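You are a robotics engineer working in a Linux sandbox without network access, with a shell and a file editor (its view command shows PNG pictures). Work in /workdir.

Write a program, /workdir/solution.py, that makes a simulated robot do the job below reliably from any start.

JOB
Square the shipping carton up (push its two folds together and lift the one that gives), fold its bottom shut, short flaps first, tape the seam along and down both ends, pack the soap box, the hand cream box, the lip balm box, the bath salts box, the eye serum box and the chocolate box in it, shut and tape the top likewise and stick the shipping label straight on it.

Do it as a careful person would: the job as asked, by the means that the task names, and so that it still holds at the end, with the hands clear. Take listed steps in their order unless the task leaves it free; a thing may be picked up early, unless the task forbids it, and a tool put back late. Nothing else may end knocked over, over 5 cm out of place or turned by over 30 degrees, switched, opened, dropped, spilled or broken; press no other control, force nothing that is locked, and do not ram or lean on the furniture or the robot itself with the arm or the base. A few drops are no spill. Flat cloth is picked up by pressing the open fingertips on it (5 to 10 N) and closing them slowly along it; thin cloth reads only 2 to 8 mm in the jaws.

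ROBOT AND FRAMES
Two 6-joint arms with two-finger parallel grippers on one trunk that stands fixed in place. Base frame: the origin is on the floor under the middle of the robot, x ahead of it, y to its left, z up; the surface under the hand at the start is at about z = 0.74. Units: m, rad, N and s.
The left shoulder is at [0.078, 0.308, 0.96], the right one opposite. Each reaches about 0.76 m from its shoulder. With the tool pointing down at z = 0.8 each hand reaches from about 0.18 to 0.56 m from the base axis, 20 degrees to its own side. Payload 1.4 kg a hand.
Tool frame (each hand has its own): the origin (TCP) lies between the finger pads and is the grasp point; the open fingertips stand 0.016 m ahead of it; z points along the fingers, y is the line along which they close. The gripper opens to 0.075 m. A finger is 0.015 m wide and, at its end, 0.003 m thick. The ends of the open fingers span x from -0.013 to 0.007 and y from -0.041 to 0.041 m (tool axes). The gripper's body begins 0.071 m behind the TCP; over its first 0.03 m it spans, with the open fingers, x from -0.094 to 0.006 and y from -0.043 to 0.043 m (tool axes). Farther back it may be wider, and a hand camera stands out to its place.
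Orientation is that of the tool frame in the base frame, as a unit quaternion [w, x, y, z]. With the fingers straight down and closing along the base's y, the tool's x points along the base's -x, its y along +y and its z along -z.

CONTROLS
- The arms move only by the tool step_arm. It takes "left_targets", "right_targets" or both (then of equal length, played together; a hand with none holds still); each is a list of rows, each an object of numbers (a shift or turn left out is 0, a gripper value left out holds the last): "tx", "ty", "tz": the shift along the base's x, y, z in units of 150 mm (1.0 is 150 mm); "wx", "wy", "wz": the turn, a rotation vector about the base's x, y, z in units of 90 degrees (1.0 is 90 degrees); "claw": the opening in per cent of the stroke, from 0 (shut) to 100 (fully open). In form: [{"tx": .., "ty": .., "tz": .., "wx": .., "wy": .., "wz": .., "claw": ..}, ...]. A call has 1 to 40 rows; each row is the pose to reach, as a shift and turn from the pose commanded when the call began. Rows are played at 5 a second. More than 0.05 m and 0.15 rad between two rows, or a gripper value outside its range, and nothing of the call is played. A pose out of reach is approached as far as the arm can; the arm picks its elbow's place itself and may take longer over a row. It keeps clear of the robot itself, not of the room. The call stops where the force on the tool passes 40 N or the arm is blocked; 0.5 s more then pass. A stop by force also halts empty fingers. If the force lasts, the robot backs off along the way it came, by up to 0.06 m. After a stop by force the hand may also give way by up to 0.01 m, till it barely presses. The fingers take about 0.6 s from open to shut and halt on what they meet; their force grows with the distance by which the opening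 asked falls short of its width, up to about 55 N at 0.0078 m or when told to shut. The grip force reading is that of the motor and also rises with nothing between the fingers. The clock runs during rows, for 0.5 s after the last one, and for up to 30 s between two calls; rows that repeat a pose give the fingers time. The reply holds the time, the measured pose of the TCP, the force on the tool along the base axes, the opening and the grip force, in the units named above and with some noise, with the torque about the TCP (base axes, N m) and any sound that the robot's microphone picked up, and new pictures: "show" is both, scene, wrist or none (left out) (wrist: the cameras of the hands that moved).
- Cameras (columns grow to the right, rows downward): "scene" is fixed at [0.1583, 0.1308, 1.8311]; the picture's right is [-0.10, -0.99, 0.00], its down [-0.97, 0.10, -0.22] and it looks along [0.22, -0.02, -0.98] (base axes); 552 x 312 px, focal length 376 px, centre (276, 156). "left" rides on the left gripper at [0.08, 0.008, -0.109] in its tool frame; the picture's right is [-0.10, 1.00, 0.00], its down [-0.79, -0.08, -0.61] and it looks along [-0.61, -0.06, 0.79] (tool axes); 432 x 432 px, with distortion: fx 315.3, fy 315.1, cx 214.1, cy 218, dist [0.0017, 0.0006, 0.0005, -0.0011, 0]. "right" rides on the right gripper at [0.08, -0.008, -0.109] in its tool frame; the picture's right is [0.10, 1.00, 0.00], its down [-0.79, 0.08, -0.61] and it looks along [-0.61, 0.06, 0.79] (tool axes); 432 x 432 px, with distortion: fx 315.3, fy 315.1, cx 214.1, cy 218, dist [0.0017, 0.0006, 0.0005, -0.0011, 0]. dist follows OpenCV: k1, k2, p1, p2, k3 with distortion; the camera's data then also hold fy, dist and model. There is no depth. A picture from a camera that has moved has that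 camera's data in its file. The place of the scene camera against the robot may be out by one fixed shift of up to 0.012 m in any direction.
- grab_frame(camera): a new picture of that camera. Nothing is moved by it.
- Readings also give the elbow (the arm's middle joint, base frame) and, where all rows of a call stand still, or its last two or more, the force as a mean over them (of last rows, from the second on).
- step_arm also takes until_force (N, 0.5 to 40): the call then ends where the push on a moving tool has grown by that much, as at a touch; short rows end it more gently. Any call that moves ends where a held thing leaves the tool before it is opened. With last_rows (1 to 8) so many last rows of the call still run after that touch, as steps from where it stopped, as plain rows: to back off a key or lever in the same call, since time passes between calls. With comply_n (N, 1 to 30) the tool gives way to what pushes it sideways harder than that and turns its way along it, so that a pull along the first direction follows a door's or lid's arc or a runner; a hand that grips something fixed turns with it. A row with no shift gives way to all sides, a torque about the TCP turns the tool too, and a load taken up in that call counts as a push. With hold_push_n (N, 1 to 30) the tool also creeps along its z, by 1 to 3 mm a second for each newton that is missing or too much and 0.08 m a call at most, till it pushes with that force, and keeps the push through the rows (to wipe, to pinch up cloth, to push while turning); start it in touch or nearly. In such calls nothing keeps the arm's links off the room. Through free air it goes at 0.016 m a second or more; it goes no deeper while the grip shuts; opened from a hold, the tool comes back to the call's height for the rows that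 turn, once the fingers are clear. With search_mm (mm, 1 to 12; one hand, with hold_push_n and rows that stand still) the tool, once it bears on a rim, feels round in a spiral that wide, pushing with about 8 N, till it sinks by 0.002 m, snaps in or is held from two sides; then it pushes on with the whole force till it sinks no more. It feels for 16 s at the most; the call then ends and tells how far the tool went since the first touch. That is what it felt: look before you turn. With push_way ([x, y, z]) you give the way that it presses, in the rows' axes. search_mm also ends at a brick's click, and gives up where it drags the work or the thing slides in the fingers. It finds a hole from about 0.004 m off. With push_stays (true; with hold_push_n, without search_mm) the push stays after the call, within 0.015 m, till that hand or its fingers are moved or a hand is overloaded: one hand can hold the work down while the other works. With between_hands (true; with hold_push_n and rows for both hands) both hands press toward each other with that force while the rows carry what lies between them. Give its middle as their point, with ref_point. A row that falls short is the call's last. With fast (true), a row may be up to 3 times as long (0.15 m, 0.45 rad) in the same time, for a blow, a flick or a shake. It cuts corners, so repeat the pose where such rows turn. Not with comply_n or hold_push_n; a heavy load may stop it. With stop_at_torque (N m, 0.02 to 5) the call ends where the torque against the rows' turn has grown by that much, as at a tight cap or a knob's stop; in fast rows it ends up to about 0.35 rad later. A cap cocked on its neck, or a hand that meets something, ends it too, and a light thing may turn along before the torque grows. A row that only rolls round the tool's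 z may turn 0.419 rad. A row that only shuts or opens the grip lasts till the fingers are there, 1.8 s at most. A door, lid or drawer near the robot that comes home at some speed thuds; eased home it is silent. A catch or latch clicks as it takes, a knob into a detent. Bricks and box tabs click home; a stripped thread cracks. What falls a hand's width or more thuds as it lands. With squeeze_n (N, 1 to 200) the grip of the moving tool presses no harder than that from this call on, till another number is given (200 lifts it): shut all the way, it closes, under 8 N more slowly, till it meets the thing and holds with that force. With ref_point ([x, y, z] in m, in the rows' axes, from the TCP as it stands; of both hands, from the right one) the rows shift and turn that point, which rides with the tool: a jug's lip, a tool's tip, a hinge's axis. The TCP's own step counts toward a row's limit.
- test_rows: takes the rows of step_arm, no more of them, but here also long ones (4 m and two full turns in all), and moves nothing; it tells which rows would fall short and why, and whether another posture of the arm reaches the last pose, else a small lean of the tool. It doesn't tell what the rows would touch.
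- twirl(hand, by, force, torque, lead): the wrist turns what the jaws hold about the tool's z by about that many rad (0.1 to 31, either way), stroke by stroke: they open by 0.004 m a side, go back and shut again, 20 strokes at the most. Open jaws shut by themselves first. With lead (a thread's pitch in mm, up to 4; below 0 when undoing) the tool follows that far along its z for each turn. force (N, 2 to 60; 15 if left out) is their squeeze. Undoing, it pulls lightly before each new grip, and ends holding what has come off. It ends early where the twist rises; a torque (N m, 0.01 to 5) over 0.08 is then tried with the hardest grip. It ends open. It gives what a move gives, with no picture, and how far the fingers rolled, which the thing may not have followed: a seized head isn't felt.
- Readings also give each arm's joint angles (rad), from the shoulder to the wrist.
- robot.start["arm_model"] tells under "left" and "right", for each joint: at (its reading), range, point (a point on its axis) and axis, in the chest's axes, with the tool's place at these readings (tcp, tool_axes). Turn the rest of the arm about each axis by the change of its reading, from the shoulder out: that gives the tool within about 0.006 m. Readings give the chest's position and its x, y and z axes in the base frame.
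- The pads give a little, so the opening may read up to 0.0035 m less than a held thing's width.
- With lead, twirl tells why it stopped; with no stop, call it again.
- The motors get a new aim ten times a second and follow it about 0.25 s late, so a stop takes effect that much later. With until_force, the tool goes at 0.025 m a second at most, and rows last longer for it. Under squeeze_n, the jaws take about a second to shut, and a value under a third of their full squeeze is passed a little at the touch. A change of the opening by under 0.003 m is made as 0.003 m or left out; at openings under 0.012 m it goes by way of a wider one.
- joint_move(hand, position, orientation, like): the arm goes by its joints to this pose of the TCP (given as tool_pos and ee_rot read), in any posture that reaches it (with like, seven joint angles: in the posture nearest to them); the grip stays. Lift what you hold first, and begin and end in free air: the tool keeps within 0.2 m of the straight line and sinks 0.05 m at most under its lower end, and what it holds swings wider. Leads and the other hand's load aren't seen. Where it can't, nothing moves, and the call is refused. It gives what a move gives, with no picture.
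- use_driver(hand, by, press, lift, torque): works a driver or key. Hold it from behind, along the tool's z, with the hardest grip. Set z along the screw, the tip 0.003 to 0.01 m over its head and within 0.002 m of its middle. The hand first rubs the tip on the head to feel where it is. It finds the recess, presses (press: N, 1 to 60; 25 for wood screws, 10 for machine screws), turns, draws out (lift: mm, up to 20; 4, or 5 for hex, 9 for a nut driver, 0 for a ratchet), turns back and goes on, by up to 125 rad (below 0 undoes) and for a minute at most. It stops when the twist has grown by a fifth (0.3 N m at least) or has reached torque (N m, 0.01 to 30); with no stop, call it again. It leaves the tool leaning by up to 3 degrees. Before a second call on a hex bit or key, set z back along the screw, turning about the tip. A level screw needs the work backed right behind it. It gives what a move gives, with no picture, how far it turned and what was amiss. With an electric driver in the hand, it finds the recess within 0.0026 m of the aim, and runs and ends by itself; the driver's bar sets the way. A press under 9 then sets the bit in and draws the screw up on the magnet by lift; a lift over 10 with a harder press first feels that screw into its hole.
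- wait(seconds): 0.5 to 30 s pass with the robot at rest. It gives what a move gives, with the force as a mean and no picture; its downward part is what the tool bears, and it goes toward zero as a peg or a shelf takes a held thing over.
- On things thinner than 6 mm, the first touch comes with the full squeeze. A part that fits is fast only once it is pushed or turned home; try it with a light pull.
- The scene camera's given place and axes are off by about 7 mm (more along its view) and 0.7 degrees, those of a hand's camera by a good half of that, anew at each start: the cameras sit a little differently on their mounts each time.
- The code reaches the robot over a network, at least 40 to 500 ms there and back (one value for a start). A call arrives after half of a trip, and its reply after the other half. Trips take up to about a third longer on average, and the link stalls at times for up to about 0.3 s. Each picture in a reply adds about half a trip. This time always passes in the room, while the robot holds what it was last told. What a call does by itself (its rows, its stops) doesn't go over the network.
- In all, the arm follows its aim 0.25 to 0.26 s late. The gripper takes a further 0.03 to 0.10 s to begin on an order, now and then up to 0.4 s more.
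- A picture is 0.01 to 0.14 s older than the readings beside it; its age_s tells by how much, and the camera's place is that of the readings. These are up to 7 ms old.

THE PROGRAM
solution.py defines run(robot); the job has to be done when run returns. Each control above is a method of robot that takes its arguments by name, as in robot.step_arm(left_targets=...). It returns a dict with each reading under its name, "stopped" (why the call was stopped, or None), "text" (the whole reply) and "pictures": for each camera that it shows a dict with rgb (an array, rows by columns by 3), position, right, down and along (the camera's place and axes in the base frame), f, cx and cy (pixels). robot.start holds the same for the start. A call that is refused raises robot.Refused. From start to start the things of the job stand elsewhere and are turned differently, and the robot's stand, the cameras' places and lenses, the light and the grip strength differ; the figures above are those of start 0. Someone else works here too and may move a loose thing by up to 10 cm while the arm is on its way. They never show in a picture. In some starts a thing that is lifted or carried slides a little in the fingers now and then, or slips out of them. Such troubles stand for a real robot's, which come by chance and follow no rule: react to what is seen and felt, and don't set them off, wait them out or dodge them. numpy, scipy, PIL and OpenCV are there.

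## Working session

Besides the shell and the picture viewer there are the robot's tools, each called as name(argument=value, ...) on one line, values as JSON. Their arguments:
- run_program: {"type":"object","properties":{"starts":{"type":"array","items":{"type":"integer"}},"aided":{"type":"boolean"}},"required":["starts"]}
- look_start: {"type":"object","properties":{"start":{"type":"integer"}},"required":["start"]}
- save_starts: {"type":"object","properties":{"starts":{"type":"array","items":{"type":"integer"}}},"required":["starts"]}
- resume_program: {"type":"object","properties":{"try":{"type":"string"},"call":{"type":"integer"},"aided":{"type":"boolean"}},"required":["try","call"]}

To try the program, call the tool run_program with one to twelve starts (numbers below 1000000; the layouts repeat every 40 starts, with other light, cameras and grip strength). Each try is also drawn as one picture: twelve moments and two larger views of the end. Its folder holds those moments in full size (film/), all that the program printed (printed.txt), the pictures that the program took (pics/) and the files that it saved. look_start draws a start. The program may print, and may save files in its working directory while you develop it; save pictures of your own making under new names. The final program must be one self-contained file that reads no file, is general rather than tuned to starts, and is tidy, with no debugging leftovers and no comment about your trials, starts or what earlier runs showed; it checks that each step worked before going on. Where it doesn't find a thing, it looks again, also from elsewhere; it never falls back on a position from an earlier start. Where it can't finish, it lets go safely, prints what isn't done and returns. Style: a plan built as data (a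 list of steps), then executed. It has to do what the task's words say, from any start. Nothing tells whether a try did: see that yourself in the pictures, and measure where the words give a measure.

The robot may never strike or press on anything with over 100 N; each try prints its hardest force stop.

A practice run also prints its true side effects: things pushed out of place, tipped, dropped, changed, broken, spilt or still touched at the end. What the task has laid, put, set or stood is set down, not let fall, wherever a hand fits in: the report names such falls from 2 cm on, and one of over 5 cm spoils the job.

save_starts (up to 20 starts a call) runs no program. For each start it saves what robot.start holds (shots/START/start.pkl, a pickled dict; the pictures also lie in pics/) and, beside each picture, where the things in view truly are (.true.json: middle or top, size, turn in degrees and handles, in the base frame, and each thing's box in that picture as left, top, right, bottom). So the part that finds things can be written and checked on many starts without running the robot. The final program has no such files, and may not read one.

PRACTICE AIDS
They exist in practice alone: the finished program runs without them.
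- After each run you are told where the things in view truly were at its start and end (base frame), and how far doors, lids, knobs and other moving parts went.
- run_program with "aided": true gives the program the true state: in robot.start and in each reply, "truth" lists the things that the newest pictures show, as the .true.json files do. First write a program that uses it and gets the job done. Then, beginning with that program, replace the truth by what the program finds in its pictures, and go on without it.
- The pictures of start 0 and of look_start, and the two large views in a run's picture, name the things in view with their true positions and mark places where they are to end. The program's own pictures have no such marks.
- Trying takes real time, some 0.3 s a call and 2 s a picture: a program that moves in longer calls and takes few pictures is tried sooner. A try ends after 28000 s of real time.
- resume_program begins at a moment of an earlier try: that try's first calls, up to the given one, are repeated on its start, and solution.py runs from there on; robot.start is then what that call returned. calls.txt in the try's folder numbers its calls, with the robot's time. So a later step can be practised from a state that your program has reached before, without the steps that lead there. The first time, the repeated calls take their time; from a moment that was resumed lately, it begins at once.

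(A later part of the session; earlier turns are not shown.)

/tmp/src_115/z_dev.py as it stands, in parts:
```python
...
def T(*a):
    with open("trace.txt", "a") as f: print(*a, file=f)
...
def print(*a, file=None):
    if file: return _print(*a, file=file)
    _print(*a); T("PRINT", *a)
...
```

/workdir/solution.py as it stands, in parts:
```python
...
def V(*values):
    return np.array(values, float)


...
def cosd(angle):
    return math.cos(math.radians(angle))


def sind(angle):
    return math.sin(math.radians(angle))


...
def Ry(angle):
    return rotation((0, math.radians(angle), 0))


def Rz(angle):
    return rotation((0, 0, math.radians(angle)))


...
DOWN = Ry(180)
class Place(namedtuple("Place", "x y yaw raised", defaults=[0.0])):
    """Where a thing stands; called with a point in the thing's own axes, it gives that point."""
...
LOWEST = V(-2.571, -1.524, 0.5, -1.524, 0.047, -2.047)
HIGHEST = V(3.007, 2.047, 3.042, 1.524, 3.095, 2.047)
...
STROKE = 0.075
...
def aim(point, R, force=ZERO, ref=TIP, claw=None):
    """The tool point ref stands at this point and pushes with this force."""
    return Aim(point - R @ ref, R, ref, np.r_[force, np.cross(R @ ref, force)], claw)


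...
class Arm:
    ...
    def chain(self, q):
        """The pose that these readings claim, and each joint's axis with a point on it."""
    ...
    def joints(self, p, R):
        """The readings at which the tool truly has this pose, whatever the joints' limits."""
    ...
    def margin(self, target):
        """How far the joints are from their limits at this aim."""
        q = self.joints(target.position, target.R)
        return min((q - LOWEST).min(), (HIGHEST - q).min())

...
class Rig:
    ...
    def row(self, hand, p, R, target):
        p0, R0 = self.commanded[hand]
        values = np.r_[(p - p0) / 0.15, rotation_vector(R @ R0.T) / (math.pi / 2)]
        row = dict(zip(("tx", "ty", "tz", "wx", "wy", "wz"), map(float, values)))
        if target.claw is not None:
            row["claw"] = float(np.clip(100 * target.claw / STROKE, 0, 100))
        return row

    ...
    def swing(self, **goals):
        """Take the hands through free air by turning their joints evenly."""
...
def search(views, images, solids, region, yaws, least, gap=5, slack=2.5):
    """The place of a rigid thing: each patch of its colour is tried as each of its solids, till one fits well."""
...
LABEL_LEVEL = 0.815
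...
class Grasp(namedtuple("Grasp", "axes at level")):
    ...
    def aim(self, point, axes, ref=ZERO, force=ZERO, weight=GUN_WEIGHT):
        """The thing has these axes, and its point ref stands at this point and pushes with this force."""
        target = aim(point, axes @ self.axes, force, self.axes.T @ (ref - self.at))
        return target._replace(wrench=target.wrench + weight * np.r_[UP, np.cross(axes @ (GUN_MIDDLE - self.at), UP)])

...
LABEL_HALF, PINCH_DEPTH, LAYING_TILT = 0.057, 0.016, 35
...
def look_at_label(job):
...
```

```bash
cd /workdir && cat src/j_label.py | cut -c1-200
```

```text
# ---------------------------------------------------------------- the label

LABEL_HALF, PINCH_DEPTH, LAYING_TILT = 0.057, 0.016, 35
Hold = namedtuple("Hold", "depth aside twist slope")


def label_pinch(place, tilt, x, z, claw=None, y=0):
    """The right fingers point along the label, down by tilt, and close across its thickness."""
    return aim(place(x, y, z), place.axes @ Ry(tilt - 90) @ Rz(-90) @ DOWN, claw=claw)


def label_place(job):
    return job.carton.place._replace(yaw=job.carton.place.yaw + 90)


def look_at_label(job):
    views, old = [], job.label
    for back, aside, height in ((0.14, 0.03, 0.27), (0.2, -0.05, 0.33), (0.16, 0.1, 0.4)):
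        target = old(z=LABEL_LEVEL)
        views += look(job.rig, right=(target + V(-back, aside, height), target))
        fit = find_label(views, around(old, 0.2))
        if found(fit, 60):
            job.label = Place(*fit.x)
            return
    raise Trouble("the label is not to be seen")


def take_label(job):
    """Lift the end that stands out from the feeder on one finger, held as flat as the arm allows, pinch it and peel."""
    look_at_carton(job)
    look_at_label(job)
    rig, place = job.rig, job.label

    def gape(tilt):
        return min(0.007 + (PINCH_DEPTH * sind(tilt) + 0.008) / cosd(tilt), STROKE)

    def under(tilt, lift=0, ahead=0, up=0, share=1):
        """The lower finger has come this far past touching the label's end, with this share of the gape left."""
        off = share * gape(tilt) / 2 + lift
        x, z = PINCH_DEPTH * cosd(tilt) + off * sind(tilt), off * cosd(tilt) - PINCH_DEPTH * sind(tilt)
        return label_pinch(place, tilt, x + ahead - LABEL_HALF, z + up + LABEL_LEVEL, share * gape(tilt))

    def fits(tilt):
        target, half = under(tilt, -0.007), max(gape(tilt) / 2 + 0.02, 0.043)
        corners = block((-0.094, -half, -0.071), (0.006, half, -0.1)) @ target.R.T + target.position
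        return rig.arms["right"].margin(target) > 0.03 and not ((corners[:, 0] < 0.183) & (corners[:, 2] < 0.892)).any()

    tilt = next(filter(fits, range(44, 70, 3)), 70)
    below = under(tilt, -0.007)
    rig.swing(right=backed(below, 0.08, below.claw))
    rig.go("right", backed(below, 0.025))
    rig.settle(right=backed(below, 0.025))
    rig.go("right", below, under(tilt, 0.003), under(tilt, 0.003, 0.003, 0.012), step=0.005)
    rig.move({"right": under(tilt, 0.003, 0.005, 0.018, 0.4), "hold": 1}, {"right": under(tilt, 0.003, 0.006, 0.024, 0), "hold": 4})
    rig.go("right", under(tilt, 0, 0.014, 0.055, 0), under(tilt, 0, 0.02, 0.16, 0))


def holds_label(job):
    """Bring the label over the carton, and see with the left camera how it lies in the fingers."""
    rig, place = job.rig, label_place(job)
    target, middle = label_pinch(place, LAYING_TILT, 0.02, job.hinge + 0.105), place(0.02, 0, job.hinge + 0.03)
    rig.swing(right=target)
    tip, views = rig.point("right"), []

    def solids(x):
        depth, aside, twist, slope = x
        return (LABEL + V(LABEL_HALF - depth, aside, 0))[None] @ (place.axes @ Ry(slope) @ Rz(twist)).T + tip

    usual = V(PINCH_DEPTH, 0, 0, LAYING_TILT + 12)
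    for eye in (V(-0.06, 0.17, 0.25), V(-0.1, 0.2, 0.22)):
        views += look(rig, left=(middle + eye, middle, -50))
        fit = locate(views, [paper_image(view) for view in views], solids, [usual], (0.004, 0.004, 3, 0), (0.01, 0.01, 10, 5))
        if found(fit, 50, 0.5):
            job.held["right"] = Hold(*fit.x)
            return True
    return False


def on_label(job, x, up, force=0, gape=0.048, **extra):
    """The left fingertips stand side by side on the label."""
    R = slant("left", job.carton.place.yaw, 0, 35, -90)
    return {"left": aim(label_place(job)(x, 0, job.hinge + 0.004 + up), R, -force * UP, claw=gape), **extra}


def lay_label(job):
    """Set the label's free end on the carton, lay the rest down, and draw the finger out while the left hand holds it."""
    rig, hold = job.rig, job.held["right"]
    place, free = label_place(job), 2 * LABEL_HALF - hold.depth
    place = place._replace(yaw=place.yaw - hold.twist)

    def held(slope, up=0, back=0):
        return label_pinch(place, LAYING_TILT, LABEL_HALF - free * cosd(slope) - back,
                           job.hinge + 0.002 + free * sind(slope) + up, y=-hold.aside)

    rig.go("right", held(hold.slope, 0.015))
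    rig.settle(right=held(hold.slope, 0.015))
    rig.go("right", *(held(slope) for slope in np.linspace(hold.slope, 7, 5)), step=0.006)
    rig.swing(**on_label(job, 0.06, 0.07))
    rig.move(on_label(job, 0.025, 0.02), on_label(job, 0.025, 0, step=0.006), on_label(job, 0.025, 0, 8, hold=2))
    rig.grip("right", 0.014)
    del job.held["right"]
    rig.move({"right": held(7, 0, 0.03), "step": 0.005}, {"right": held(7, 0.08, 0.12), "step": 0.02})
    rig.move(on_label(job, 0.025, 0), on_label(job, 0.025, 0.025))


def press_label(job):
    """Press the label all over, dab by dab: a wipe would drag the carton along."""
    job.rig.swing(**on_label(job, 0.025, 0.03), right=job.rig.home("right"))
    for gape, way in ((0.052, -1), (0.018, 1)):
        job.rig.move(*(on_label(job, way * x, up, force, gape, hold=int(force > 0)) for x in np.linspace(-0.049, 0.049, 8)
                       for up, force in ((0.008, 0), (0, 0), (0, 7), (0.008, 0))))
    job.rig.move(on_label(job, 0.08, 0.08), step=0.025)


def is_labelled(job):
    views, place = look_at_carton(job), label_place(job)
    solid = LABEL[None] + (job.hinge + CARD_THICKNESS) * UP
    fits = (locate([view], [paper_image(view)], lambda x: Place(*x).carry(solid), [place[:3]], (0.008, 0.008, 4), (0.02, 0.02, 10))
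            for view in views)
    return any(found(fit, 30) and Place(*fit.x).distance(place) < 0.03 and abs(fit.x[2] - place.yaw) < 6 for fit in fits)


def stand_clear(job):
    job.rig.swing(**{hand: job.rig.home(hand) for hand in HANDS})
```

```bash
cd /workdir && ls shots | sort -n | tr '\n' ' '; echo; python3 - <<'EOF'
import glob, json, re
for s in range(40):
    fs=glob.glob(f'shots/{s}/pics/*scene*.true.json')
    if not fs: continue
    out={}
    for f in glob.glob(f'shots/{s}/pics/*.true.json'):
        t=json.load(open(f))
        t=t if isinstance(t,list) else t.get('things',t)
        for x in t:
            if isinstance(x,dict) and x.get('name') in('shipping label','label feeder','blue tape gun','shipping carton'):
                out[x['name']]=([round(v,2) for v in (x.get('middle') or x.get('top'))[:2]], x.get('turn',x.get('turned',x.get('turn_deg'))))
    print(s,out.get('shipping label'),out.get('label feeder'),out.get('blue tape gun'))
EOF
ls runs | grep -E "start(10|36|50|76|90|116|130|156)$"
```

```text
0 1 2 3 4 5 6 7 8 9 10 11 12 13 14 15 16 17 18 19 20 21 22 23 24 25 26 27 28 29 30 31 32 33 34 35 36 37 38 39 
098_start50
102_start76
108_start130
109_start156
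110_start36
111_start36
112_start36Traceback (most recent call last):
  File "<stdin>", line 11, in <module>
TypeError: 'NoneType' object is not subscriptable
```

```bash
cd /workdir && f=$(ls shots/36/pics/*scene*.true.json); head -c 500 $f; echo; for r in 108_start130 112_start36 109_start156 098_start50; do echo "== $r"; tail -n 12 runs/$r/printed.txt | cut -c1-170; done
```

```text
{"time_s": 0.0, "things": [{"name": "soap box", "centre": [0.26, 0.433, 0.754], "size": [0.052, 0.028, 0.078], "yaw": -80.0, "tilt": 90, "foot_top_z": [0.74, 0.768], "box": [146, 177, 172, 209]}, {"name": "shipping carton inside", "top": [0.369, 0.231, 0.818], "size": [0.208, 0.138], "yaw": -120.0}, {"name": "hand cream box", "centre": [0.25, 0.535, 0.755], "size": [0.04, 0.03, 0.095], "yaw": -87.0, "tilt": 90, "foot_top_z": [0.74, 0.77], "box": [105, 169, 133, 209]}, {"name": "lip balm box", "c
== 108_start130
find the things: not all the things are to be seen
find the things: not all the things are to be seen
find the things: not all the things are to be seen
find the things: not all the things are to be seen
find the things: not all the things are to be seen
find the things: not all the things are to be seen
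find the things: not all the things are to be seen
FAILED find the things
== 112_start36
stopped 29 63
== 109_start156
pack the eye serum box: the move was stopped: stopped in row 14 (left hand): the arm was blocked; the commanded pose is now the measured one
pack the eye serum box: that did not work
take the label: the move was stopped: out of reach
take the label: the move was stopped: out of reach
take the label: the move was stopped: out of reach
take the label: the move was stopped: out of reach
take the label: the move was stopped: out of reach
take the label: the move was stopped: out of reach
take the label: the move was stopped: out of reach
FAILED take the label
== 098_start50
find the things: not all the things are to be seen
find the things: not all the things are to be seen
find the things: not all the things are to be seen
find the things: not all the things are to be seen
FAILED find the things
```

View /workdir/runs/108_start130/film.png

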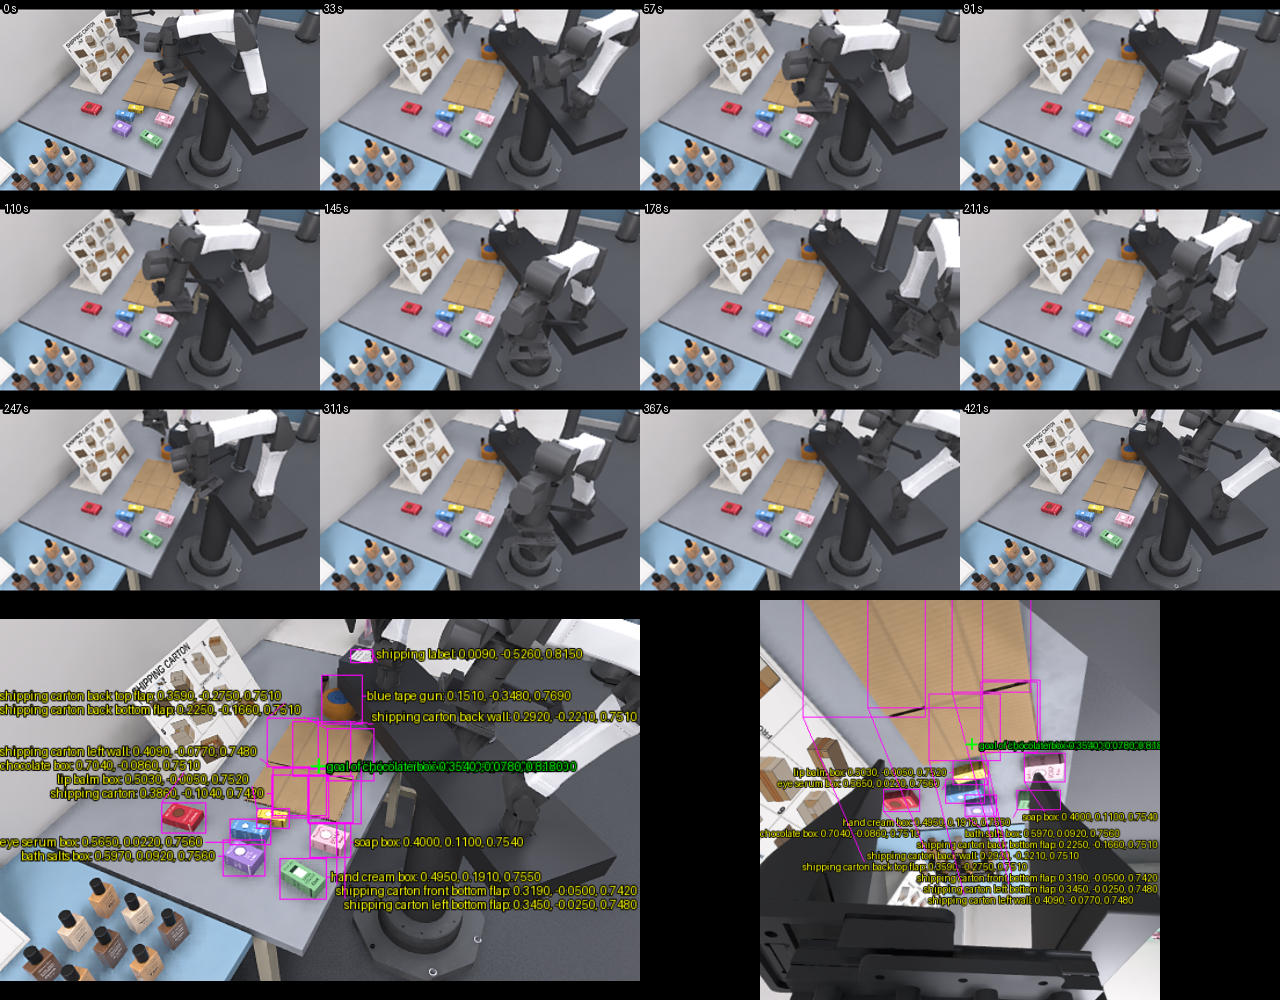

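```bash
cd /workdir && python3 - <<'EOF'
import glob, json
for s in range(40):
    out={}
    for f in glob.glob(f'shots/{s}/pics/*.true.json'):
        for x in json.load(open(f))['things']:
            if x['name'] in('shipping label','label feeder'):
                out[x['name']]=x
    l=out.get('shipping label')
    if l: print(s,[round(v,2) for v in l['centre'][:2]],l['yaw'],end=' | ')
    if s==36: print('\n',out,'\n')
EOF
echo; for r in 110 111 112; do echo "== $r"; cat runs/${r}_start36/printed.txt | cut -c1-200 | head -40; done; grep -n "^LABEL\|^def find_label" -A1 src/*.py | cut -c1-220
```

```text
0 [0.45, -0.37] -84.0 | 1 [0.31, -0.42] -97.0 | 2 [0.42, -0.46] -96.0 | 3 [0.41, -0.47] -96.0 | 4 [0.36, -0.36] -88.0 | 6 [0.53, -0.37] -89.0 | 8 [0.41, -0.32] -89.0 | 9 [0.53, -0.42] -87.0 | 10 [0.01, -0.53] -139.0 | 12 [0.56, -0.32] -76.0 | 13 [0.47, -0.41] -90.0 | 14 [0.35, -0.35] -90.0 | 15 [0.38, -0.52] -84.0 | 16 [0.39, -0.41] -93.0 | 17 [0.49, -0.52] -91.0 | 18 [0.41, -0.37] -93.0 | 19 [0.37, -0.41] -90.0 | 20 [0.31, -0.48] -91.0 | 21 [0.47, -0.46] -90.0 | 22 [0.43, -0.36] -101.0 | 23 [0.47, -0.51] -90.0 | 25 [0.37, -0.41] -90.0 | 26 [0.32, -0.32] -89.0 | 27 [0.38, -0.47] -86.0 | 29 [0.43, -0.37] -87.0 | 31 [0.43, -0.46] -102.0 | 32 [0.46, -0.32] -90.0 | 33 [0.34, -0.42] -91.0 | 34 [0.39, -0.53] -76.0 | 35 [0.35, -0.36] -101.0 | 36 [0.25, -0.31] -96.0 | 
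 {'shipping label': {'name': 'shipping label', 'centre': [0.252, -0.309, 0.815], 'size': [0.076, 0.114, 0.0], 'yaw': -96.0, 'tilt': 0, 'foot_top_z': [0.814, 0.816]}} 

37 [0.3, -0.41] -88.0 | 38 [0.44, -0.32] -96.0 | 39 [0.42, -0.46] -90.0 | 
== 110
== 111
stopped 29 63
the move was stopped: out of reach
== 112
stopped 29 63
src/d_things.py:167:LABEL_LEVEL = 0.815
src/d_things.py:168:LABEL = block((-0.057, -0.038, 0), (0.057, 0.038, 0.0001))
src/d_things.py-169-FEEDER = block((-0.06, -0.058, TABLE), (0.085, 0.058, LABEL_LEVEL))
--
src/d_things.py:186:def find_label(views, region):
src/d_things.py-187-    return search(views, [label_image(view) for view in views], LABEL[None] + LABEL_LEVEL * UP, region, range(-60, 61, 15), 500)
--
src/j_label.py:5:LABEL_HALF, PINCH_DEPTH, LAYING_TILT = 0.057, 0.016, 35
src/j_label.py-6-Hold = namedtuple("Hold", "depth aside twist slope")cat: runs/110_start36/printed.txt: No such file or directory
```

View /workdir/runs/109_start156/film.png

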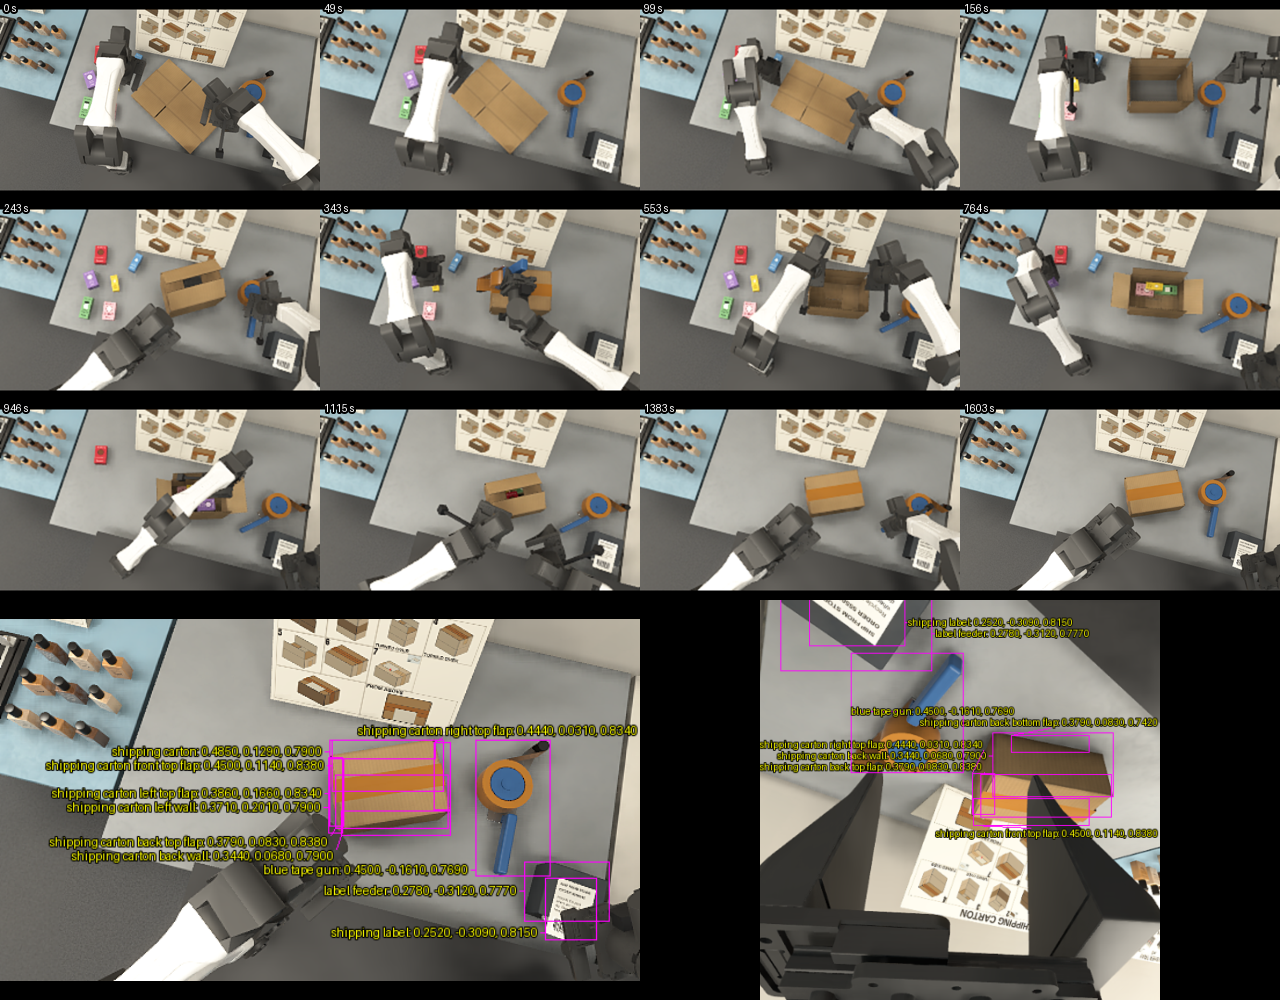

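```bash
cd /workdir && sed -n '/^class Rig/,/^def look/p' src/b_rig.py | cut -c1-190 | head -190; grep -n "def margin" -A14 src/*.py | cut -d- -f3- | cut -c1-170; grep -n "^def aim\|^def backed\|^Aim\|^class Aim" -A7 src/*.py | cut -d- -f3- | cut -c1-170
```

```text
class Rig:
    """The robot, moved in true coordinates."""

    def __init__(self, robot):
        self.robot, self.reading = robot, dict(robot.start)
        self.arms = {hand: Arm(hand) for hand in HANDS}
        self.aims, self.commanded = {}, {}
        self.heard, self.adrift = "", False
        for hand in HANDS:
            self.forget(hand)

    def take(self, reply):
        self.reading.update(reply)
        self.heard += " ".join(line for line in reply["text"].split("\n") if "heard" in line)
        return reply

    def read_pose(self, hand):
        w, x, y, z = self.reading[hand + "_ee_rot"]
        return V(*self.reading[hand + "_tool_pos"]), Rotation.from_quat([x, y, z, w]).as_matrix()

    def q(self, hand):
        return np.delete(self.reading[hand + "_joint angles"], 2)

    def pose(self, hand):
        return self.arms[hand].pose(self.q(hand))

    def point(self, hand, ref=TIP):
        p, R = self.pose(hand)
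        return p + R @ ref

    def opening(self, hand):
        return self.reading[hand + "_opening"]

    def forget(self, hand):
        """Take the hand to be commanded to where it is, as it is after a stop."""
        self.commanded[hand] = self.read_pose(hand)
        self.aims[hand] = aim(*self.pose(hand), ref=ZERO)

    def resume(self):
        """After a stop the commands are known only roughly: give them anew, once the hands are in free air."""
        self.adrift = False
        for hand in HANDS:
            p, R = self.commanded[hand]
            x, y, z, w = Rotation.from_matrix(R).as_quat().tolist()
            if self.take(self.robot.joint_move(hand=hand, position=p.tolist(), orientation=[w, x, y, z],
                                               like=list(self.reading[hand + "_joint angles"])))["stopped"]:
                self.slacken()

    def slacken(self):
        """Take the hands to have stopped at their aims, and to be commanded there with no wrench."""
        self.adrift = True
        self.commanded = {hand: arm.chain(arm.solve(self.aims[hand])[0])[:2] for hand, arm in self.arms.items()}

    def stand_lightly_at_aims(self):
        return all(np.linalg.norm(target.wrench[:3]) < 8 and np.linalg.norm(self.point(hand, target.ref) - target.point) < 0.055
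                   for hand, target in self.aims.items())

    def play(self, paths, **options):
        """Play one aim a row for each hand.  Returns why the robot stopped, if it did."""
        poses = {hand: [self.commanded[hand] + (self.aims[hand],)] for hand in paths}
        for targets in zip(*paths.values()):
            new = {hand: self.arms[hand].chain(self.arms[hand].solve(target)[1])[:2] + (target,)
                   for hand, target in zip(paths, targets)}
            legs = {hand: (poses[hand][-1], new[hand][0] - poses[hand][-1][0],
                           rotation_vector(new[hand][1] @ poses[hand][-1][1].T)) for hand in paths}
            count = max(max(1, math.ceil(np.linalg.norm(shift) / 0.048), math.ceil(np.linalg.norm(turn) / 0.145))
                        for _, shift, turn in legs.values())
            for hand, ((p, R, _), shift, turn) in legs.items():
                poses[hand] += [(p + shift * k / count, rotation(turn * k / count) @ R, new[hand][2])
                                for k in range(1, count + 1)]
        loads = [sum(np.linalg.norm(pose[2].wrench) for pose in row) for row in zip(*poses.values())]
        for first, last in calls(loads):
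            rows = {hand + "_targets": [self.row(hand, *pose) for pose in poses[hand][first:last + 1]] for hand in paths}
            reply = self.take(self.robot.step_arm(**rows, **options))
            for hand in paths:
                p, R, target = poses[hand][last]
                self.commanded[hand], self.aims[hand] = (p, R), target._replace(claw=None)
            stopped = reply["stopped"] or ("out of reach" if "out of reach" in reply["text"] else "")
            # A hand that ends a call low under what it carries is reported as blocked.
            if (last == len(loads) - 1 and f"row {last - first + 1} " in stopped and "blocked;" in stopped
                    and self.stand_lightly_at_aims()):
                self.slacken()
            elif stopped:
                self.adrift = True
                for hand in HANDS:
                    self.forget(hand)
                return stopped
        return None

    def row(self, hand, p, R, target):
        p0, R0 = self.commanded[hand]
        values = np.r_[(p - p0) / 0.15, rotation_vector(R @ R0.T) / (math.pi / 2)]
        row = dict(zip(("tx", "ty", "tz", "wx", "wy", "wz"), map(float, values)))
        if target.claw is not None:
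            row["claw"] = float(np.clip(100 * target.claw / STROKE, 0, 100))
        return row

    def move(self, *stages, step=0.012, may_stop=False, **options):
        """Take the hands in straight lines through stages: dicts of an aim for each hand.

        A stage may set its own "step" (metres a row) and "hold" (rows to stay there).
        """
        hands = [hand for hand in HANDS if any(hand in stage for stage in stages)]
        now, paths = dict(self.aims), {hand: [] for hand in hands}
        for stage in stages:
            goal = {hand: stage.get(hand, now[hand]) for hand in hands}
            count = max(rows_between(now[hand], goal[hand], stage.get("step", step)) for hand in hands)
            for hand in hands:
                paths[hand] += [now[hand].towards(goal[hand], k / count) for k in range(1, count + 1)]
                paths[hand] += [goal[hand]] * stage.get("hold", 0)
            now.update(goal)
        stopped = self.play(paths, **options)
        if stopped and not may_stop:
            raise Trouble(f"the move was stopped: {stopped}")
        return stopped

    def go(self, hand, *targets, **options):
        return self.move(*({hand: target} for target in targets), **options)

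    def swing(self, **goals):
        """Take the hands through free air by turning their joints evenly."""
        ends = {hand: [self.arms[hand].solve(target)[0] for target in (self.aims[hand], goal)]
                for hand, goal in goals.items()}
        count = max(1 + int(np.abs(last - first).max() / 0.09) for first, last in ends.values())
        paths = {}
        for hand, goal in goals.items():
            paths[hand] = []
            for share in np.arange(1, count) / count:
                p, R = self.arms[hand].pose(mix(*ends[hand], share))
                paths[hand].append(self.aims[hand].towards(goal, share)._replace(position=p, R=R))
            paths[hand].append(goal)
        stopped = self.play(paths)
        if stopped:
            raise Trouble(f"the move was stopped: {stopped}")
        if self.adrift:
            self.resume()

    def grip(self, hand, opening, **options):
        self.move({hand: self.aims[hand]._replace(claw=opening), "hold": 2}, **options)

    def settle(self, **targets):
        """Correct the commands by what the hands trail, so that they stand at these aims, unless something holds them off."""
        for _ in range(2):
            misses = {hand: target.point - self.point(hand, target.ref) for hand, target in targets.items()}
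            if 0.0015 < max(map(np.linalg.norm, misses.values())) < 0.01:
                self.move({hand: self.aims[hand].shifted(miss) for hand, miss in misses.items()})

    def wait(self, seconds):
        self.take(self.robot.wait(seconds=seconds))

    def home(self, hand):
        return aim(*self.arms[hand].pose(HOME), ref=ZERO, claw=STROKE)

    def view(self, hand):
        picture = self.take(self.robot.grab_frame(camera=hand))["pictures"][hand]
        return View(picture, self.arms[hand], self.q(hand), self.read_pose(hand))


def calls(loads):
    """First and last row of each call.  A call that ends under a heavy load counts as blocked, so cut at light ones."""
    first = 1
    while first < len(loads):
        last = len(loads) - 1
        if last - first >= 40:
            last = min(range(first + 39, first + 9, -1), key=lambda row: max(loads[row], 8))
        yield first, last
        first = last + 1


def rows_between(a, b, step):
    way = np.linalg.norm(b.point - a.position - a.R @ b.ref)
    turn = np.linalg.norm(rotation_vector(b.R @ a.R.T))
    return max(1, math.ceil(way / step), math.ceil(turn / 0.12), math.ceil(np.linalg.norm((b.wrench - a.wrench)[:3]) / 4))


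src/b_rig.py:112:    def margin(self, target):
        """How far the joints are from their limits at this aim."""
        q = self.joints(target.position, target.R)
        return min((q - LOWEST).min(), (HIGHEST - q).min())

    def solve(self, target):
        """Readings to stand at and to command.  Where a joint or the room runs out, the tool's lean gives way."""
        target = clear_of_shelf(target)
        q = self.joints(target.position, target.R)
        spring = self.jacobian(np.clip(q, LOWEST, HIGHEST)).T @ target.wrench / STIFFNESS
        low, high = np.maximum(LOWEST, LOWEST - spring), np.minimum(HIGHEST, HIGHEST - spring)
        if ((q < low) | (q > high)).any():
            weights = V(1, 1, 1, 0.025, 0.025, 0.025)

            def misses(at):
src/b_rig.py:17:class Aim(namedtuple("Aim", "position R ref wrench claw")):
    """A pose of the TCP, the tool point that matters, the wrench to exert, and the opening."""

    @property
    def point(self):
        return self.position + self.R @ self.ref

    def shifted(self, by):

src/b_rig.py:33:def aim(point, R, force=ZERO, ref=TIP, claw=None):
    """The tool point ref stands at this point and pushes with this force."""
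    return Aim(point - R @ ref, R, ref, np.r_[force, np.cross(R @ ref, force)], claw)


def clear_of_shelf(target):
    """The same aim, pitched back as far as the camera needs to miss the shelf that carries the arms."""
    point, R = target.point, target.R

src/f_fold.py:177:def backed(target, by, claw=None):
    return target.shifted(-by * target.R[:, 2])._replace(claw=claw)


def carry_by_flap(job, ways, path):
    """Take the pinch that suits the arms best, and follow path(way) with it."""
    rig = job.rig
    way = max(ways, key=lambda way: min(rig.arms[way[0]].margin(backed(target, 0.02)) for target in path(way)))
```

```bash
cd /workdir && cat dev/build.py | head -50; sed -n '/^def run/,$p' src/z_dev.py | cut -c1-170; ls runs/112_start36; tail -n 32 runs/112_start36/solution.py | cut -c1-200
```

```text
"""build.py [final] [stop=N] [watch=a,b] [split=k] [show=box,gun] [tries=n] [from=RUN_START:STEP ...] [extra=file]"""
import sys,glob,py_compile
src=''.join(open(f).read() for f in sorted(glob.glob('/workdir/src/[a-y]_*.py')))
if 'final' not in sys.argv:
    D={'states':{}}; extra=''
    for a in sys.argv[1:]:
        k,v=a.split('=')
        if k=='from':
            run,step=v.split(':'); r,_,st=run.partition('_'); d=glob.glob(f'/workdir/runs/{int(r):03d}_start{st or "*"}')[0]; n,t,b=open(f'{d}/state_{step}.txt').read().split(); D['states'][float(t)]=b; print('resume',d.split('/')[-1],'call',n)
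        elif k=='watch': D[k]=[int(x) for x in v.split(',')]
        elif k=='show': D[k]=v.split(',')
        elif k=='extra': extra+=open(v).read()
        elif k=='tries': extra+=f'\nTRIES = {v}\n'
        else: D[k]=int(v)
    src+=f'\nDEV = {D!r}\n'+open('/workdir/src/z_dev.py').read()+extra
open('/workdir/solution.py','w').write(src); py_compile.compile('/workdir/solution.py',doraise=True); print(len(src.split('\n')),'lines')
def run(robot):
    global SPY
    SPY = Spy(robot); first = 0
    if DEV["states"]:
        loaded = [_U(_io.BytesIO(_zl.decompress(_b64.b64decode(b)))).load() for b in DEV["states"].values()]
        first, SPY.n, job = min(loaded, key=lambda e: sum(np.abs(np.subtract(e[2].rig.reading[k], robot.start[k])).sum() for k in ("left_joint angles", "right_joint angle
        for k, v in Job(SPY).__dict__.items(): job.__dict__.setdefault(k, v)
        for k, v in Rig(SPY).__dict__.items(): job.rig.__dict__.setdefault(k, v)
        if "hinge" in job.__dict__:
            job.carton = job.carton and job.carton._replace(hinge=min((HINGE_BOTTOM_UP, HINGE_TOP_UP), key=lambda h: abs(h - job.__dict__["hinge"]))); del job.__dict__["h
            job.held = {"right": job.grasp} if job.grasp else {}; job.bare = set(HANDS); job.parking = job.gun if first > 7 else None
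            if job.carton: job.boxes = {b.name: job.boxes.get(b.name) or berth_of(job, b) for b in BOXES}
            first -= first > 7
    else: job = Job(SPY)
    first += DEV.get("shift", 0)
    if "at" in DEV:
        job.rig.reading.update(robot.start); SPY.n = DEV["at"]; job.rig.adrift = True
        for h in HANDS: job.rig.forget(h)
    if "before" in DEV: DEV["before"](job)
    try:
        if "at" in DEV: attempt(job, Step("withdraw", withdraw))
        rest = execute(job, first)
        if rest: print("FAILED", rest[0].name); attempt(job, Step("let go", let_go))
        else: print("ok", SPY.n, round(SPY.t))
    except Stop: print("stopped", SPY.n, round(SPY.t))
    except Exception: T(_tb.format_exc()); print(_tb.format_exc()[-200:]); return
    if "after" in DEV: DEV["after"](job)
calls.txt
film
film.png
log.pkl
pics
printed.txt
solution.py
state_1.txt
state_2.txt
trace.txt
        rest = execute(job, first)
        if rest: print("FAILED", rest[0].name); attempt(job, Step("let go", let_go))
        else: print("ok", SPY.n, round(SPY.t))
    except Stop: print("stopped", SPY.n, round(SPY.t))
    except Exception: T(_tb.format_exc()); print(_tb.format_exc()[-200:]); return
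    if "after" in DEV: DEV["after"](job)

def _after(job):
    look_at_label(job)
    rig, place0 = job.rig, job.label
    arm = rig.arms["right"]
    for roll in (-90, 90):
        rig.swing(right=aim(V(0.3,-0.3,0.93), Ry(-20) @ Rz(roll) @ DOWN, claw=STROKE))
        for off in (-90,-60,-45,-30,-15,0,15,30,45,60,90):
            line = []
            for tilt in (45,55,65,70,75,80,85,90):
                place = Place(*place0(-LABEL_HALF + 0.012 * abs(sind(off)), -0.03 * sind(off))[:2], place0.yaw + off)
                gape = min(0.007 + (PINCH_DEPTH * sind(tilt) + 0.008) / max(cosd(tilt), 0.01), STROKE)
                o = gape / 2 - 0.007
                x, z = PINCH_DEPTH * cosd(tilt) + o * sind(tilt), o * cosd(tilt) - PINCH_DEPTH * sind(tilt)
                t = aim(place(x, 0, z + LABEL_LEVEL), place.axes @ Ry(tilt - 90) @ Rz(roll) @ DOWN, claw=gape)
                m = arm.margin(t)
                if m < -0.05: line.append("lim "); continue
                p, R = arm.chain(np.clip(arm.joints(t.position, t.R), LOWEST, HIGHEST))[:2]
                try: txt = rig.robot.r.test_rows(right_targets=[rig.row("right", p, R, t)])["text"]
                except rig.robot.Refused as e: txt = "REF " + str(e)
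                if off == 0 and tilt in (70, 90): T(txt[-400:])
                import re
                k = re.search(r"short by ([0-9.]+)", txt)
                line.append(f"{float(k.group(1))*1000:4.0f}" if k else " ok ")
            T("GRID", roll, f"{off:4d}", " ".join(line))
DEV["after"] = _after
```

```bash
cd /workdir && grep -a "GRID" runs/112_start36/trace.txt | sed 's/.*GRID//' ; grep -n "^def clear_of_shelf" -A12 src/b_rig.py | cut -d- -f2- | cut -c1-170; grep -n "^TIP\|^DOWN\|^LOWEST\|^HIGHEST\|^HOME" src/*.py | cut -c1-170; sed -n '/^def look_at_carton/,/^def /p' src/e_job.py | head -24 | cut -c1-170; ls runs/115_start211/pics | tail -6
```

```text
 -90  -90  107 lim  lim  lim  lim  lim  lim  lim 
 -90  -60 lim  lim  lim  lim  lim  lim  lim  lim 
 -90  -45 lim  lim  lim  lim  lim  lim  lim  lim 
 -90  -30 lim  lim  lim    27   24   21   17   14
 -90  -15 lim  lim    31   24   20   17   14    9
 -90    0 lim  lim    28   18   15   11    8    3
 -90   15 lim    34   23   13    9    5  ok   ok 
 -90   30   42   31   19    9    4  ok   ok   ok 
 -90   45   54   43   26    5  ok   ok   ok   ok 
 -90   60   59   49   36   27   22   14  ok   ok 
 -90   90   61   59   55   52   50   48   45   43
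 90  -90  ok    46   43   40   37   34   30   26
 90  -60   47   35   17    5  ok   ok   ok   ok 
 90  -45   42   29   11  ok   ok   ok   ok   ok 
 90  -30   45   35   21   10  ok   ok   ok   ok 
 90  -15   43   39   25   15   11    6  ok   ok 
 90    0 lim  lim    28   18   14    9    5  ok 
 90   15 lim  lim    31   21   18   15   11    6
 90   30 lim  lim    32   25   22   19   16   14
 90   45 lim  lim  lim  lim  lim  lim  lim  lim 
 90   60 lim  lim  lim  lim  lim  lim  lim  lim 
 90   90   98 lim  lim  lim  lim  lim  lim  lim 
38:def clear_of_shelf(target):
    """The same aim, pitched back as far as the camera needs to miss the shelf that carries the arms."""
    point, R = target.point, target.R
    for _ in range(40):
        corners = point + (CAMERA_EDGE - target.ref) @ R.T
        if not ((corners[:, 0] < 0.19) & (corners[:, 2] < 0.905)).any():
            break
        R = Ry(1) @ R
    return target._replace(position=point - R @ target.ref, R=R)


class Arm:
    """One arm's geometry, and how far its readings are off."""
src/a_base.py:79:DOWN = Ry(180)
src/b_rig.py:5:LOWEST = V(-2.571, -1.524, 0.5, -1.524, 0.047, -2.047)
src/b_rig.py:6:HIGHEST = V(3.007, 2.047, 3.042, 1.524, 3.095, 2.047)
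src/b_rig.py:8:TIP = V(0, 0, 0.016)
src/b_rig.py:11:HOME = V(0.55, -0.55, 1.85, 1.5, 1.57, 0)
def look_at_carton(job):
    """Find the carton anew, with the cameras of the hands that are free."""
    likeliest, views = (job.guesses or [job.carton])[0], []
    target = likeliest.place(z=likeliest.hinge - 0.04)
    for back, aside, height, roll in ((0.17, 0.21, 0.33, -60), (0.1, 0.26, 0.27, -35), (0.2, 0.28, 0.38, -50)):
        eyes = {hand: target + mirrored(hand, (max(-back, 0.2 - target[0]), aside, height)) for hand in job.free_hands}
        views += look(job.rig, **{hand: (eye, target, roll) for hand, eye in eyes.items()})
        if len(views) > 1 and (sees_carton(job, views) or sees_carton(job, views, far=True)):
            return views
    raise Trouble("the carton does not stand as it should")


542_left.json
542_left.png
559_left.json
559_left.png
560_right.json
560_right.png
```

View /workdir/runs/115_start211/pics/542_left.png

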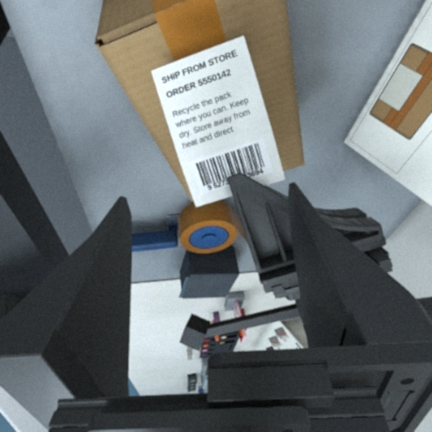

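```bash
cd /workdir && grep -n "^CAMERA_EDGE" -A1 src/*.py | cut -c1-200; sed -n '/^def locate/,/^def /p' src/c_vision.py | head -30 | cut -c1-170; grep -n "self.label\|self.held\|job.held\b.*Hold\|isinstance(.*Hold" src/*.py | cut -c1-160; grep -n "class Job" -A32 src/e_job.py | cut -d- -f2- | cut -c1-150; grep -n "^def slant" -A5 src/*.py | cut -d- -f3- | cut -c1-170
```

```text
src/b_rig.py:10:CAMERA_EDGE = np.array([(0.1, y, z) for y in (-0.02, 0.02) for z in (-0.1, -0.135)])
src/b_rig.py-11-HOME = V(0.55, -0.55, 1.85, 1.5, 1.57, 0)
def locate(views, images, solids, seeds, steps, spread, gap=5, slack=2.5, setback=0.0):
    """Fit the parameters of solids(x), one set for all views or one for each, coarsely from the seeds and then finely."""
    cameras = [(position - setback * axes[:, 2], axes) for position, axes in (view.camera() for view in views)]

    def scene(x):
        shapes = solids(x)
        shapes = shapes if isinstance(shapes, list) else [shapes] * len(views)
        return [view.project(shape, camera) for view, shape, camera in zip(views, shapes, cameras)]

    x = fit_area(seeds, steps, scene, images)
    return fit_outline(x, x, V(*spread), scene, images, (12, 8, 5, round(slack + 1.5)), gap, slack)


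def search(views, images, solids, region, yaws, least, gap=5, slack=2.5):
src/e_job.py:17:        self.flat = self.carton = self.label = self.gun = self.gun_home = self.parking = self.spot = self.bench = None
src/e_job.py:18:        self.boxes, self.shapes, self.held = {}, {}, {}
src/e_job.py:29:        return [hand for hand in HANDS if hand not in self.held]
src/j_label.py:76:            job.held["right"] = Hold(*fit.x)
12:class Job:
    """The robot, and what is known of the things."""

    def __init__(self, robot):
        self.rig = Rig(robot)
        self.flat = self.carton = self.label = self.gun = self.gun_home = self.parking = self.spot = self.bench = None
        self.boxes, self.shapes, self.held = {}, {}, {}
        self.guesses = []
        self.bare = set()
        self.failures = 0

    @property
    def hinge(self):
        return self.carton.hinge if self.carton else HINGE_BOTTOM_UP

    @property
    def free_hands(self):
        return [hand for hand in HANDS if hand not in self.held]


class Grasp(namedtuple("Grasp", "axes at level")):
    """The tool's axes and TCP in a thing's own axes, and the height of their origin when it lies on the table."""

    def aim(self, point, axes, ref=ZERO, force=ZERO, weight=GUN_WEIGHT):
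        """The thing has these axes, and its point ref stands at this point and pushes with this force."""
        target = aim(point, axes @ self.axes, force, self.axes.T @ (ref - self.at))
        return target._replace(wrench=target.wrench + weight * np.r_[UP, np.cross(axes @ (GUN_MIDDLE - self.at), UP)])

    def slid(self, aside, deeper, pivot):
        axes = self.axes @ Ry(pivot)
        return self._replace(axes=axes, at=self.at + axes @ V(aside, 0, deeper))

    def lying(self, place, up=0, weight=0):
src/f_fold.py:7:def slant(hand, yaw, pitch, lean, roll=0):
    """Fingers pointing down, but ahead by pitch and towards the other hand by lean."""
    return Rz(yaw) @ Ry(-pitch) @ Rx(-SIDE[hand] * lean) @ Rz(SIDE[hand] * roll) @ DOWN


def both(pose, **extra):
```

```bash
cd /workdir && cat > /tmp/x36.py <<'EOF'

def _after(job):
    import re
    look_at_label(job)
    rig, place0 = job.rig, job.label
    arm = rig.arms["right"]
    T("LABEL", place0)
    shown = set()
    for off, roll in ((-90, 90), (90, -90), (90, 90), (-90, -90)):
        rig.swing(right=aim(V(0.3,-0.3,0.93), Ry(-20) @ Rz(roll + off / 2) @ DOWN, claw=STROKE))
        for bank in (0, 15, 30, 45):
            line = []
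            for tilt in (0, 10, 20, 30, 38, 45, 52, 60):
                place = Place(*place0(-LABEL_HALF + 0.009, -0.038 * sind(off))[:2], place0.yaw + off)
                gape = min(0.007 + (PINCH_DEPTH * sind(tilt) + 0.008) / max(cosd(tilt), 0.01), STROKE)
                o = gape / 2 - 0.007
                x, z = PINCH_DEPTH * cosd(tilt) + o * sind(tilt), o * cosd(tilt) - PINCH_DEPTH * sind(tilt)
                t = aim(place(x, 0, z + LABEL_LEVEL), Rz(place0.yaw) @ Ry(bank) @ Rz(off) @ Ry(tilt - 90) @ Rz(roll) @ DOWN, claw=gape)
                m = arm.margin(t)
                if m < -0.05: line.append("lim "); continue
                p, R = arm.chain(np.clip(arm.joints(t.position, t.R), LOWEST, HIGHEST))[:2]
                try: txt = rig.robot.r.test_rows(right_targets=[rig.row("right", p, R, t)])["text"]
                except rig.robot.Refused as e: txt = "REF " + str(e)
                key = re.sub(r"[-0-9.]+", "", txt)
                if key not in shown: shown.add(key); T("TXT", off, roll, bank, tilt, txt[-330:].replace("\n", " "))
                k = re.search(r"short by ([0-9.]+)", txt)
                line.append(f"{float(k.group(1))*1000:4.0f}" if k else " ok ")
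            T("GRID", off, roll, f"{bank:3d}", " ".join(line))
DEV["after"] = _after
EOF
python3 dev/build.py stop=2 extra=/tmp/x36.py; grep -n '"stop"' src/z_dev.py | cut -c1-160; grep -a "^DEV = " runs/112_start36/solution.py | cut -c1-100; grep -a -c . runs/112_start36/calls.txt; head -c 30 runs/112_start36/state_2.txt
```

```text
2446 lines
71:    if k is not None and k >= DEV.get("stop", 99): raise Stop
DEV = {'states': {}, 'stop': 2, 'show': ['label']}
150
29 63.4 eJzt3Al0VPXZBvCEBEQFrd
```

run_program(starts=[36], aided=true)

```text
start 36: the program crashed; ended at 95 s after 100 calls; force stops 0; side effects: none; picture: runs/116_start36/film.png
truly, at the start (base frame, m): soap box middle [0.26, 0.433, 0.754], turned -80.0 degrees; shipping carton inside top [0.369, 0.231, 0.818], turned -120.0 degrees; hand cream box middle [0.25, 0.535, 0.755], turned -87.0 degrees; lip balm box middle [0.388, 0.446, 0.752], turned -66.0 degrees; bath salts box middle [0.377, 0.553, 0.756], turned -55.0 degrees; eye serum box middle [0.502, 0.381, 0.756], turned -103.0 degrees; chocolate box middle [0.503, 0.547, 0.751], turned -77.0 degrees; shipping label middle [0.252, -0.309, 0.815], turned -96.0 degrees; shipping carton back wall middle [0.329, 0.08, 0.751], turned to 178.0 degrees (shut 90.0, open 0.0); shipping carton back bottom flap middle [0.255, 0.124, 0.751], turned to 0.0 degrees (shut 90.0, open 0.0); shipping carton back top flap middle [0.404, 0.037, 0.751], turned to 0.0 degrees (shut 90.0, open 0.0); shipping carton front bottom flap middle [0.33, 0.253, 0.742], turned to 0.0 degrees (shut 90.0, open 0.0); shipping carton left wall middle [0.423, 0.24, 0.748], turned to 2.0 degrees (shut 90.0, open 0.0); shipping carton left bottom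 flap middle [0.352, 0.282, 0.748], turned to 0.0 degrees (shut 90.0, open 0.0); shipping carton front top flap middle [0.479, 0.166, 0.742], turned to 0.0 degrees (shut 90.0, open 0.0); shipping carton left top flap middle [0.494, 0.198, 0.748], turned to 0.0 degrees (shut 90.0, open 0.0)
truly, at the end (base frame, m): shipping carton middle [0.405, 0.21, 0.742], turned -120.0 degrees; shipping carton inside top [0.369, 0.231, 0.818], turned -120.0 degrees; hand cream box middle [0.25, 0.535, 0.755], turned -87.0 degrees; bath salts box middle [0.377, 0.553, 0.756], turned -55.0 degrees; eye serum box middle [0.502, 0.381, 0.756], turned -103.0 degrees; chocolate box middle [0.503, 0.547, 0.751], turned -77.0 degrees; shipping label middle [0.252, -0.309, 0.815], turned -96.0 degrees; label feeder middle [0.278, -0.312, 0.777], turned -96.0 degrees; shipping carton left wall middle [0.423, 0.24, 0.748], turned to 2.0 degrees (shut 90.0, open 0.0); shipping carton left bottom flap middle [0.352, 0.282, 0.748], turned to 0.0 degrees (shut 90.0, open 0.0); blue tape gun middle [0.448, -0.159, 0.769], turned 0.0 degrees; shipping carton front bottom flap middle [0.33, 0.253, 0.742], turned to 0.0 degrees (shut 90.0, open 0.0); shipping carton left top flap middle [0.494, 0.198, 0.748], turned to 0.0 degrees (shut 90.0, open 0.0); shipping carton front top flap middle [0.479, 0.166, 0.742], turned to 0.0 degrees (shut 90.0, open 0.0); carton leaflet middle [0.674, 0.196, 0.873], turned -88.0 degrees; shipping carton right top flap middle [0.382, 0.008, 0.744], turned to -0.0 degrees (shut 90.0, open 0.0)
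truly, parts that move: shipping carton back wall turns from 90 (shut) to 0 (open) degrees: 178 at the start, 178 to 178 on the way, 178 at the end; shipping carton back bottom flap turns from 90 (shut) to 0 (open) degrees: 0 at the start, 0 to 0 on the way, 0 at the end; shipping carton back top flap turns from 90 (shut) to 0 (open) degrees: 0 at the start, 0 to 0 on the way, 0 at the end; shipping carton front bottom flap turns from 90 (shut) to 0 (open) degrees: 0 at the start, 0 to 0 on the way, 0 at the end; shipping carton left wall turns from 90 (shut) to 0 (open) degrees: 2 at the start, 2 to 2 on the way, 2 at the end; shipping carton left bottom flap turns from 90 (shut) to 0 (open) degrees: 0 at the start, 0 to 0 on the way, 0 at the end; shipping carton front top flap turns from 90 (shut) to 0 (open) degrees: 0 at the start, 0 to 0 on the way, 0 at the end; shipping carton left top flap turns from 90 (shut) to 0 (open) degrees: 0 at the start, 0 to 0 on the way, 0 at the end
stopped 29 62
Traceback (most recent call last):
  File "solution.py", line 2416, in run
    if "after" in DEV: DEV["after"](job)
                       ~~~~~~~~~~~~^^^^^
  File "solution.py", line 2426, in _after
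    rig.swing(right=aim(V(0.3,-0.3,0.93), Ry(-20) @ Rz(roll + off / 2) @ DOWN, claw=STROKE))
    ~~~~~~~~~^^^^^^^^^^^^^^^^^^^^^^^^^^^^^^^^^^^^^^^^^^^^^^^^^^^^^^^^^^^^^^^^^^^^^^^^^^^^^^^
  File "solution.py", line 380, in swing
    raise Trouble(f"the move was stopped: {stopped}")
<run_path>.Trouble: the move was stopped: out of reach
```

```bash
cd /workdir; grep -a "GRID\|TXT\|LABEL" runs/116_start36/trace.txt | cut -c1-400
```

```text
LABEL Place(x=np.float64(0.2506560406777105), y=np.float64(-0.3055922512112421), yaw=np.float64(-5.05389473909709), raised=0.0)
TXT -90 90 0 10 right hand would fall short: row 1 (row 1: the arm would meet the robot's body; short by 0.01 m and 0.105 rad; no clear posture reaches the last pose from here; it does with the tool turned by [0.175, 0.0, -0.192] rad about the base axes)
TXT -90 90 0 20 every row is in reach
GRID -90 90   0 lim    10  ok   ok   ok   ok   ok   ok 
GRID -90 90  15 lim   ok   ok   ok   ok   ok   ok   ok 
GRID -90 90  30 lim   ok   ok   ok   ok   ok   ok   ok 
GRID -90 90  45 lim  lim   ok   ok   ok   ok   ok   ok 
TXT 90 -90 0 10 right hand would fall short: row 1 (row 1: the arm would meet the robot's body; short by 0.023 m and 0.209 rad; another posture of the arm reaches the last pose)
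GRID 90 -90   0 lim    23   13  ok   ok   ok   ok    57
GRID 90 -90  15 lim    11  ok   ok   ok   ok   ok   ok 
GRID 90 -90  30 lim   ok   ok   ok   ok   ok   ok   ok 
GRID 90 -90  45 lim   ok   ok   ok   ok   ok   ok   ok 
TXT 90 90 0 0 right hand would fall short: row 1 (row 1: joint 6 at its end (1 is at the shoulder); short by 0.15 m and 1.606 rad; no clear posture reaches the last pose from here)
GRID 90 90   0  150  148  145  144  141  140 lim  lim 
GRID 90 90  15  150  147  145 lim  lim  lim  lim  lim 
GRID 90 90  30  152 lim  lim  lim  lim  lim  lim  lim 
GRID 90 90  45 lim  lim  lim  lim  lim  lim  lim  lim 
```

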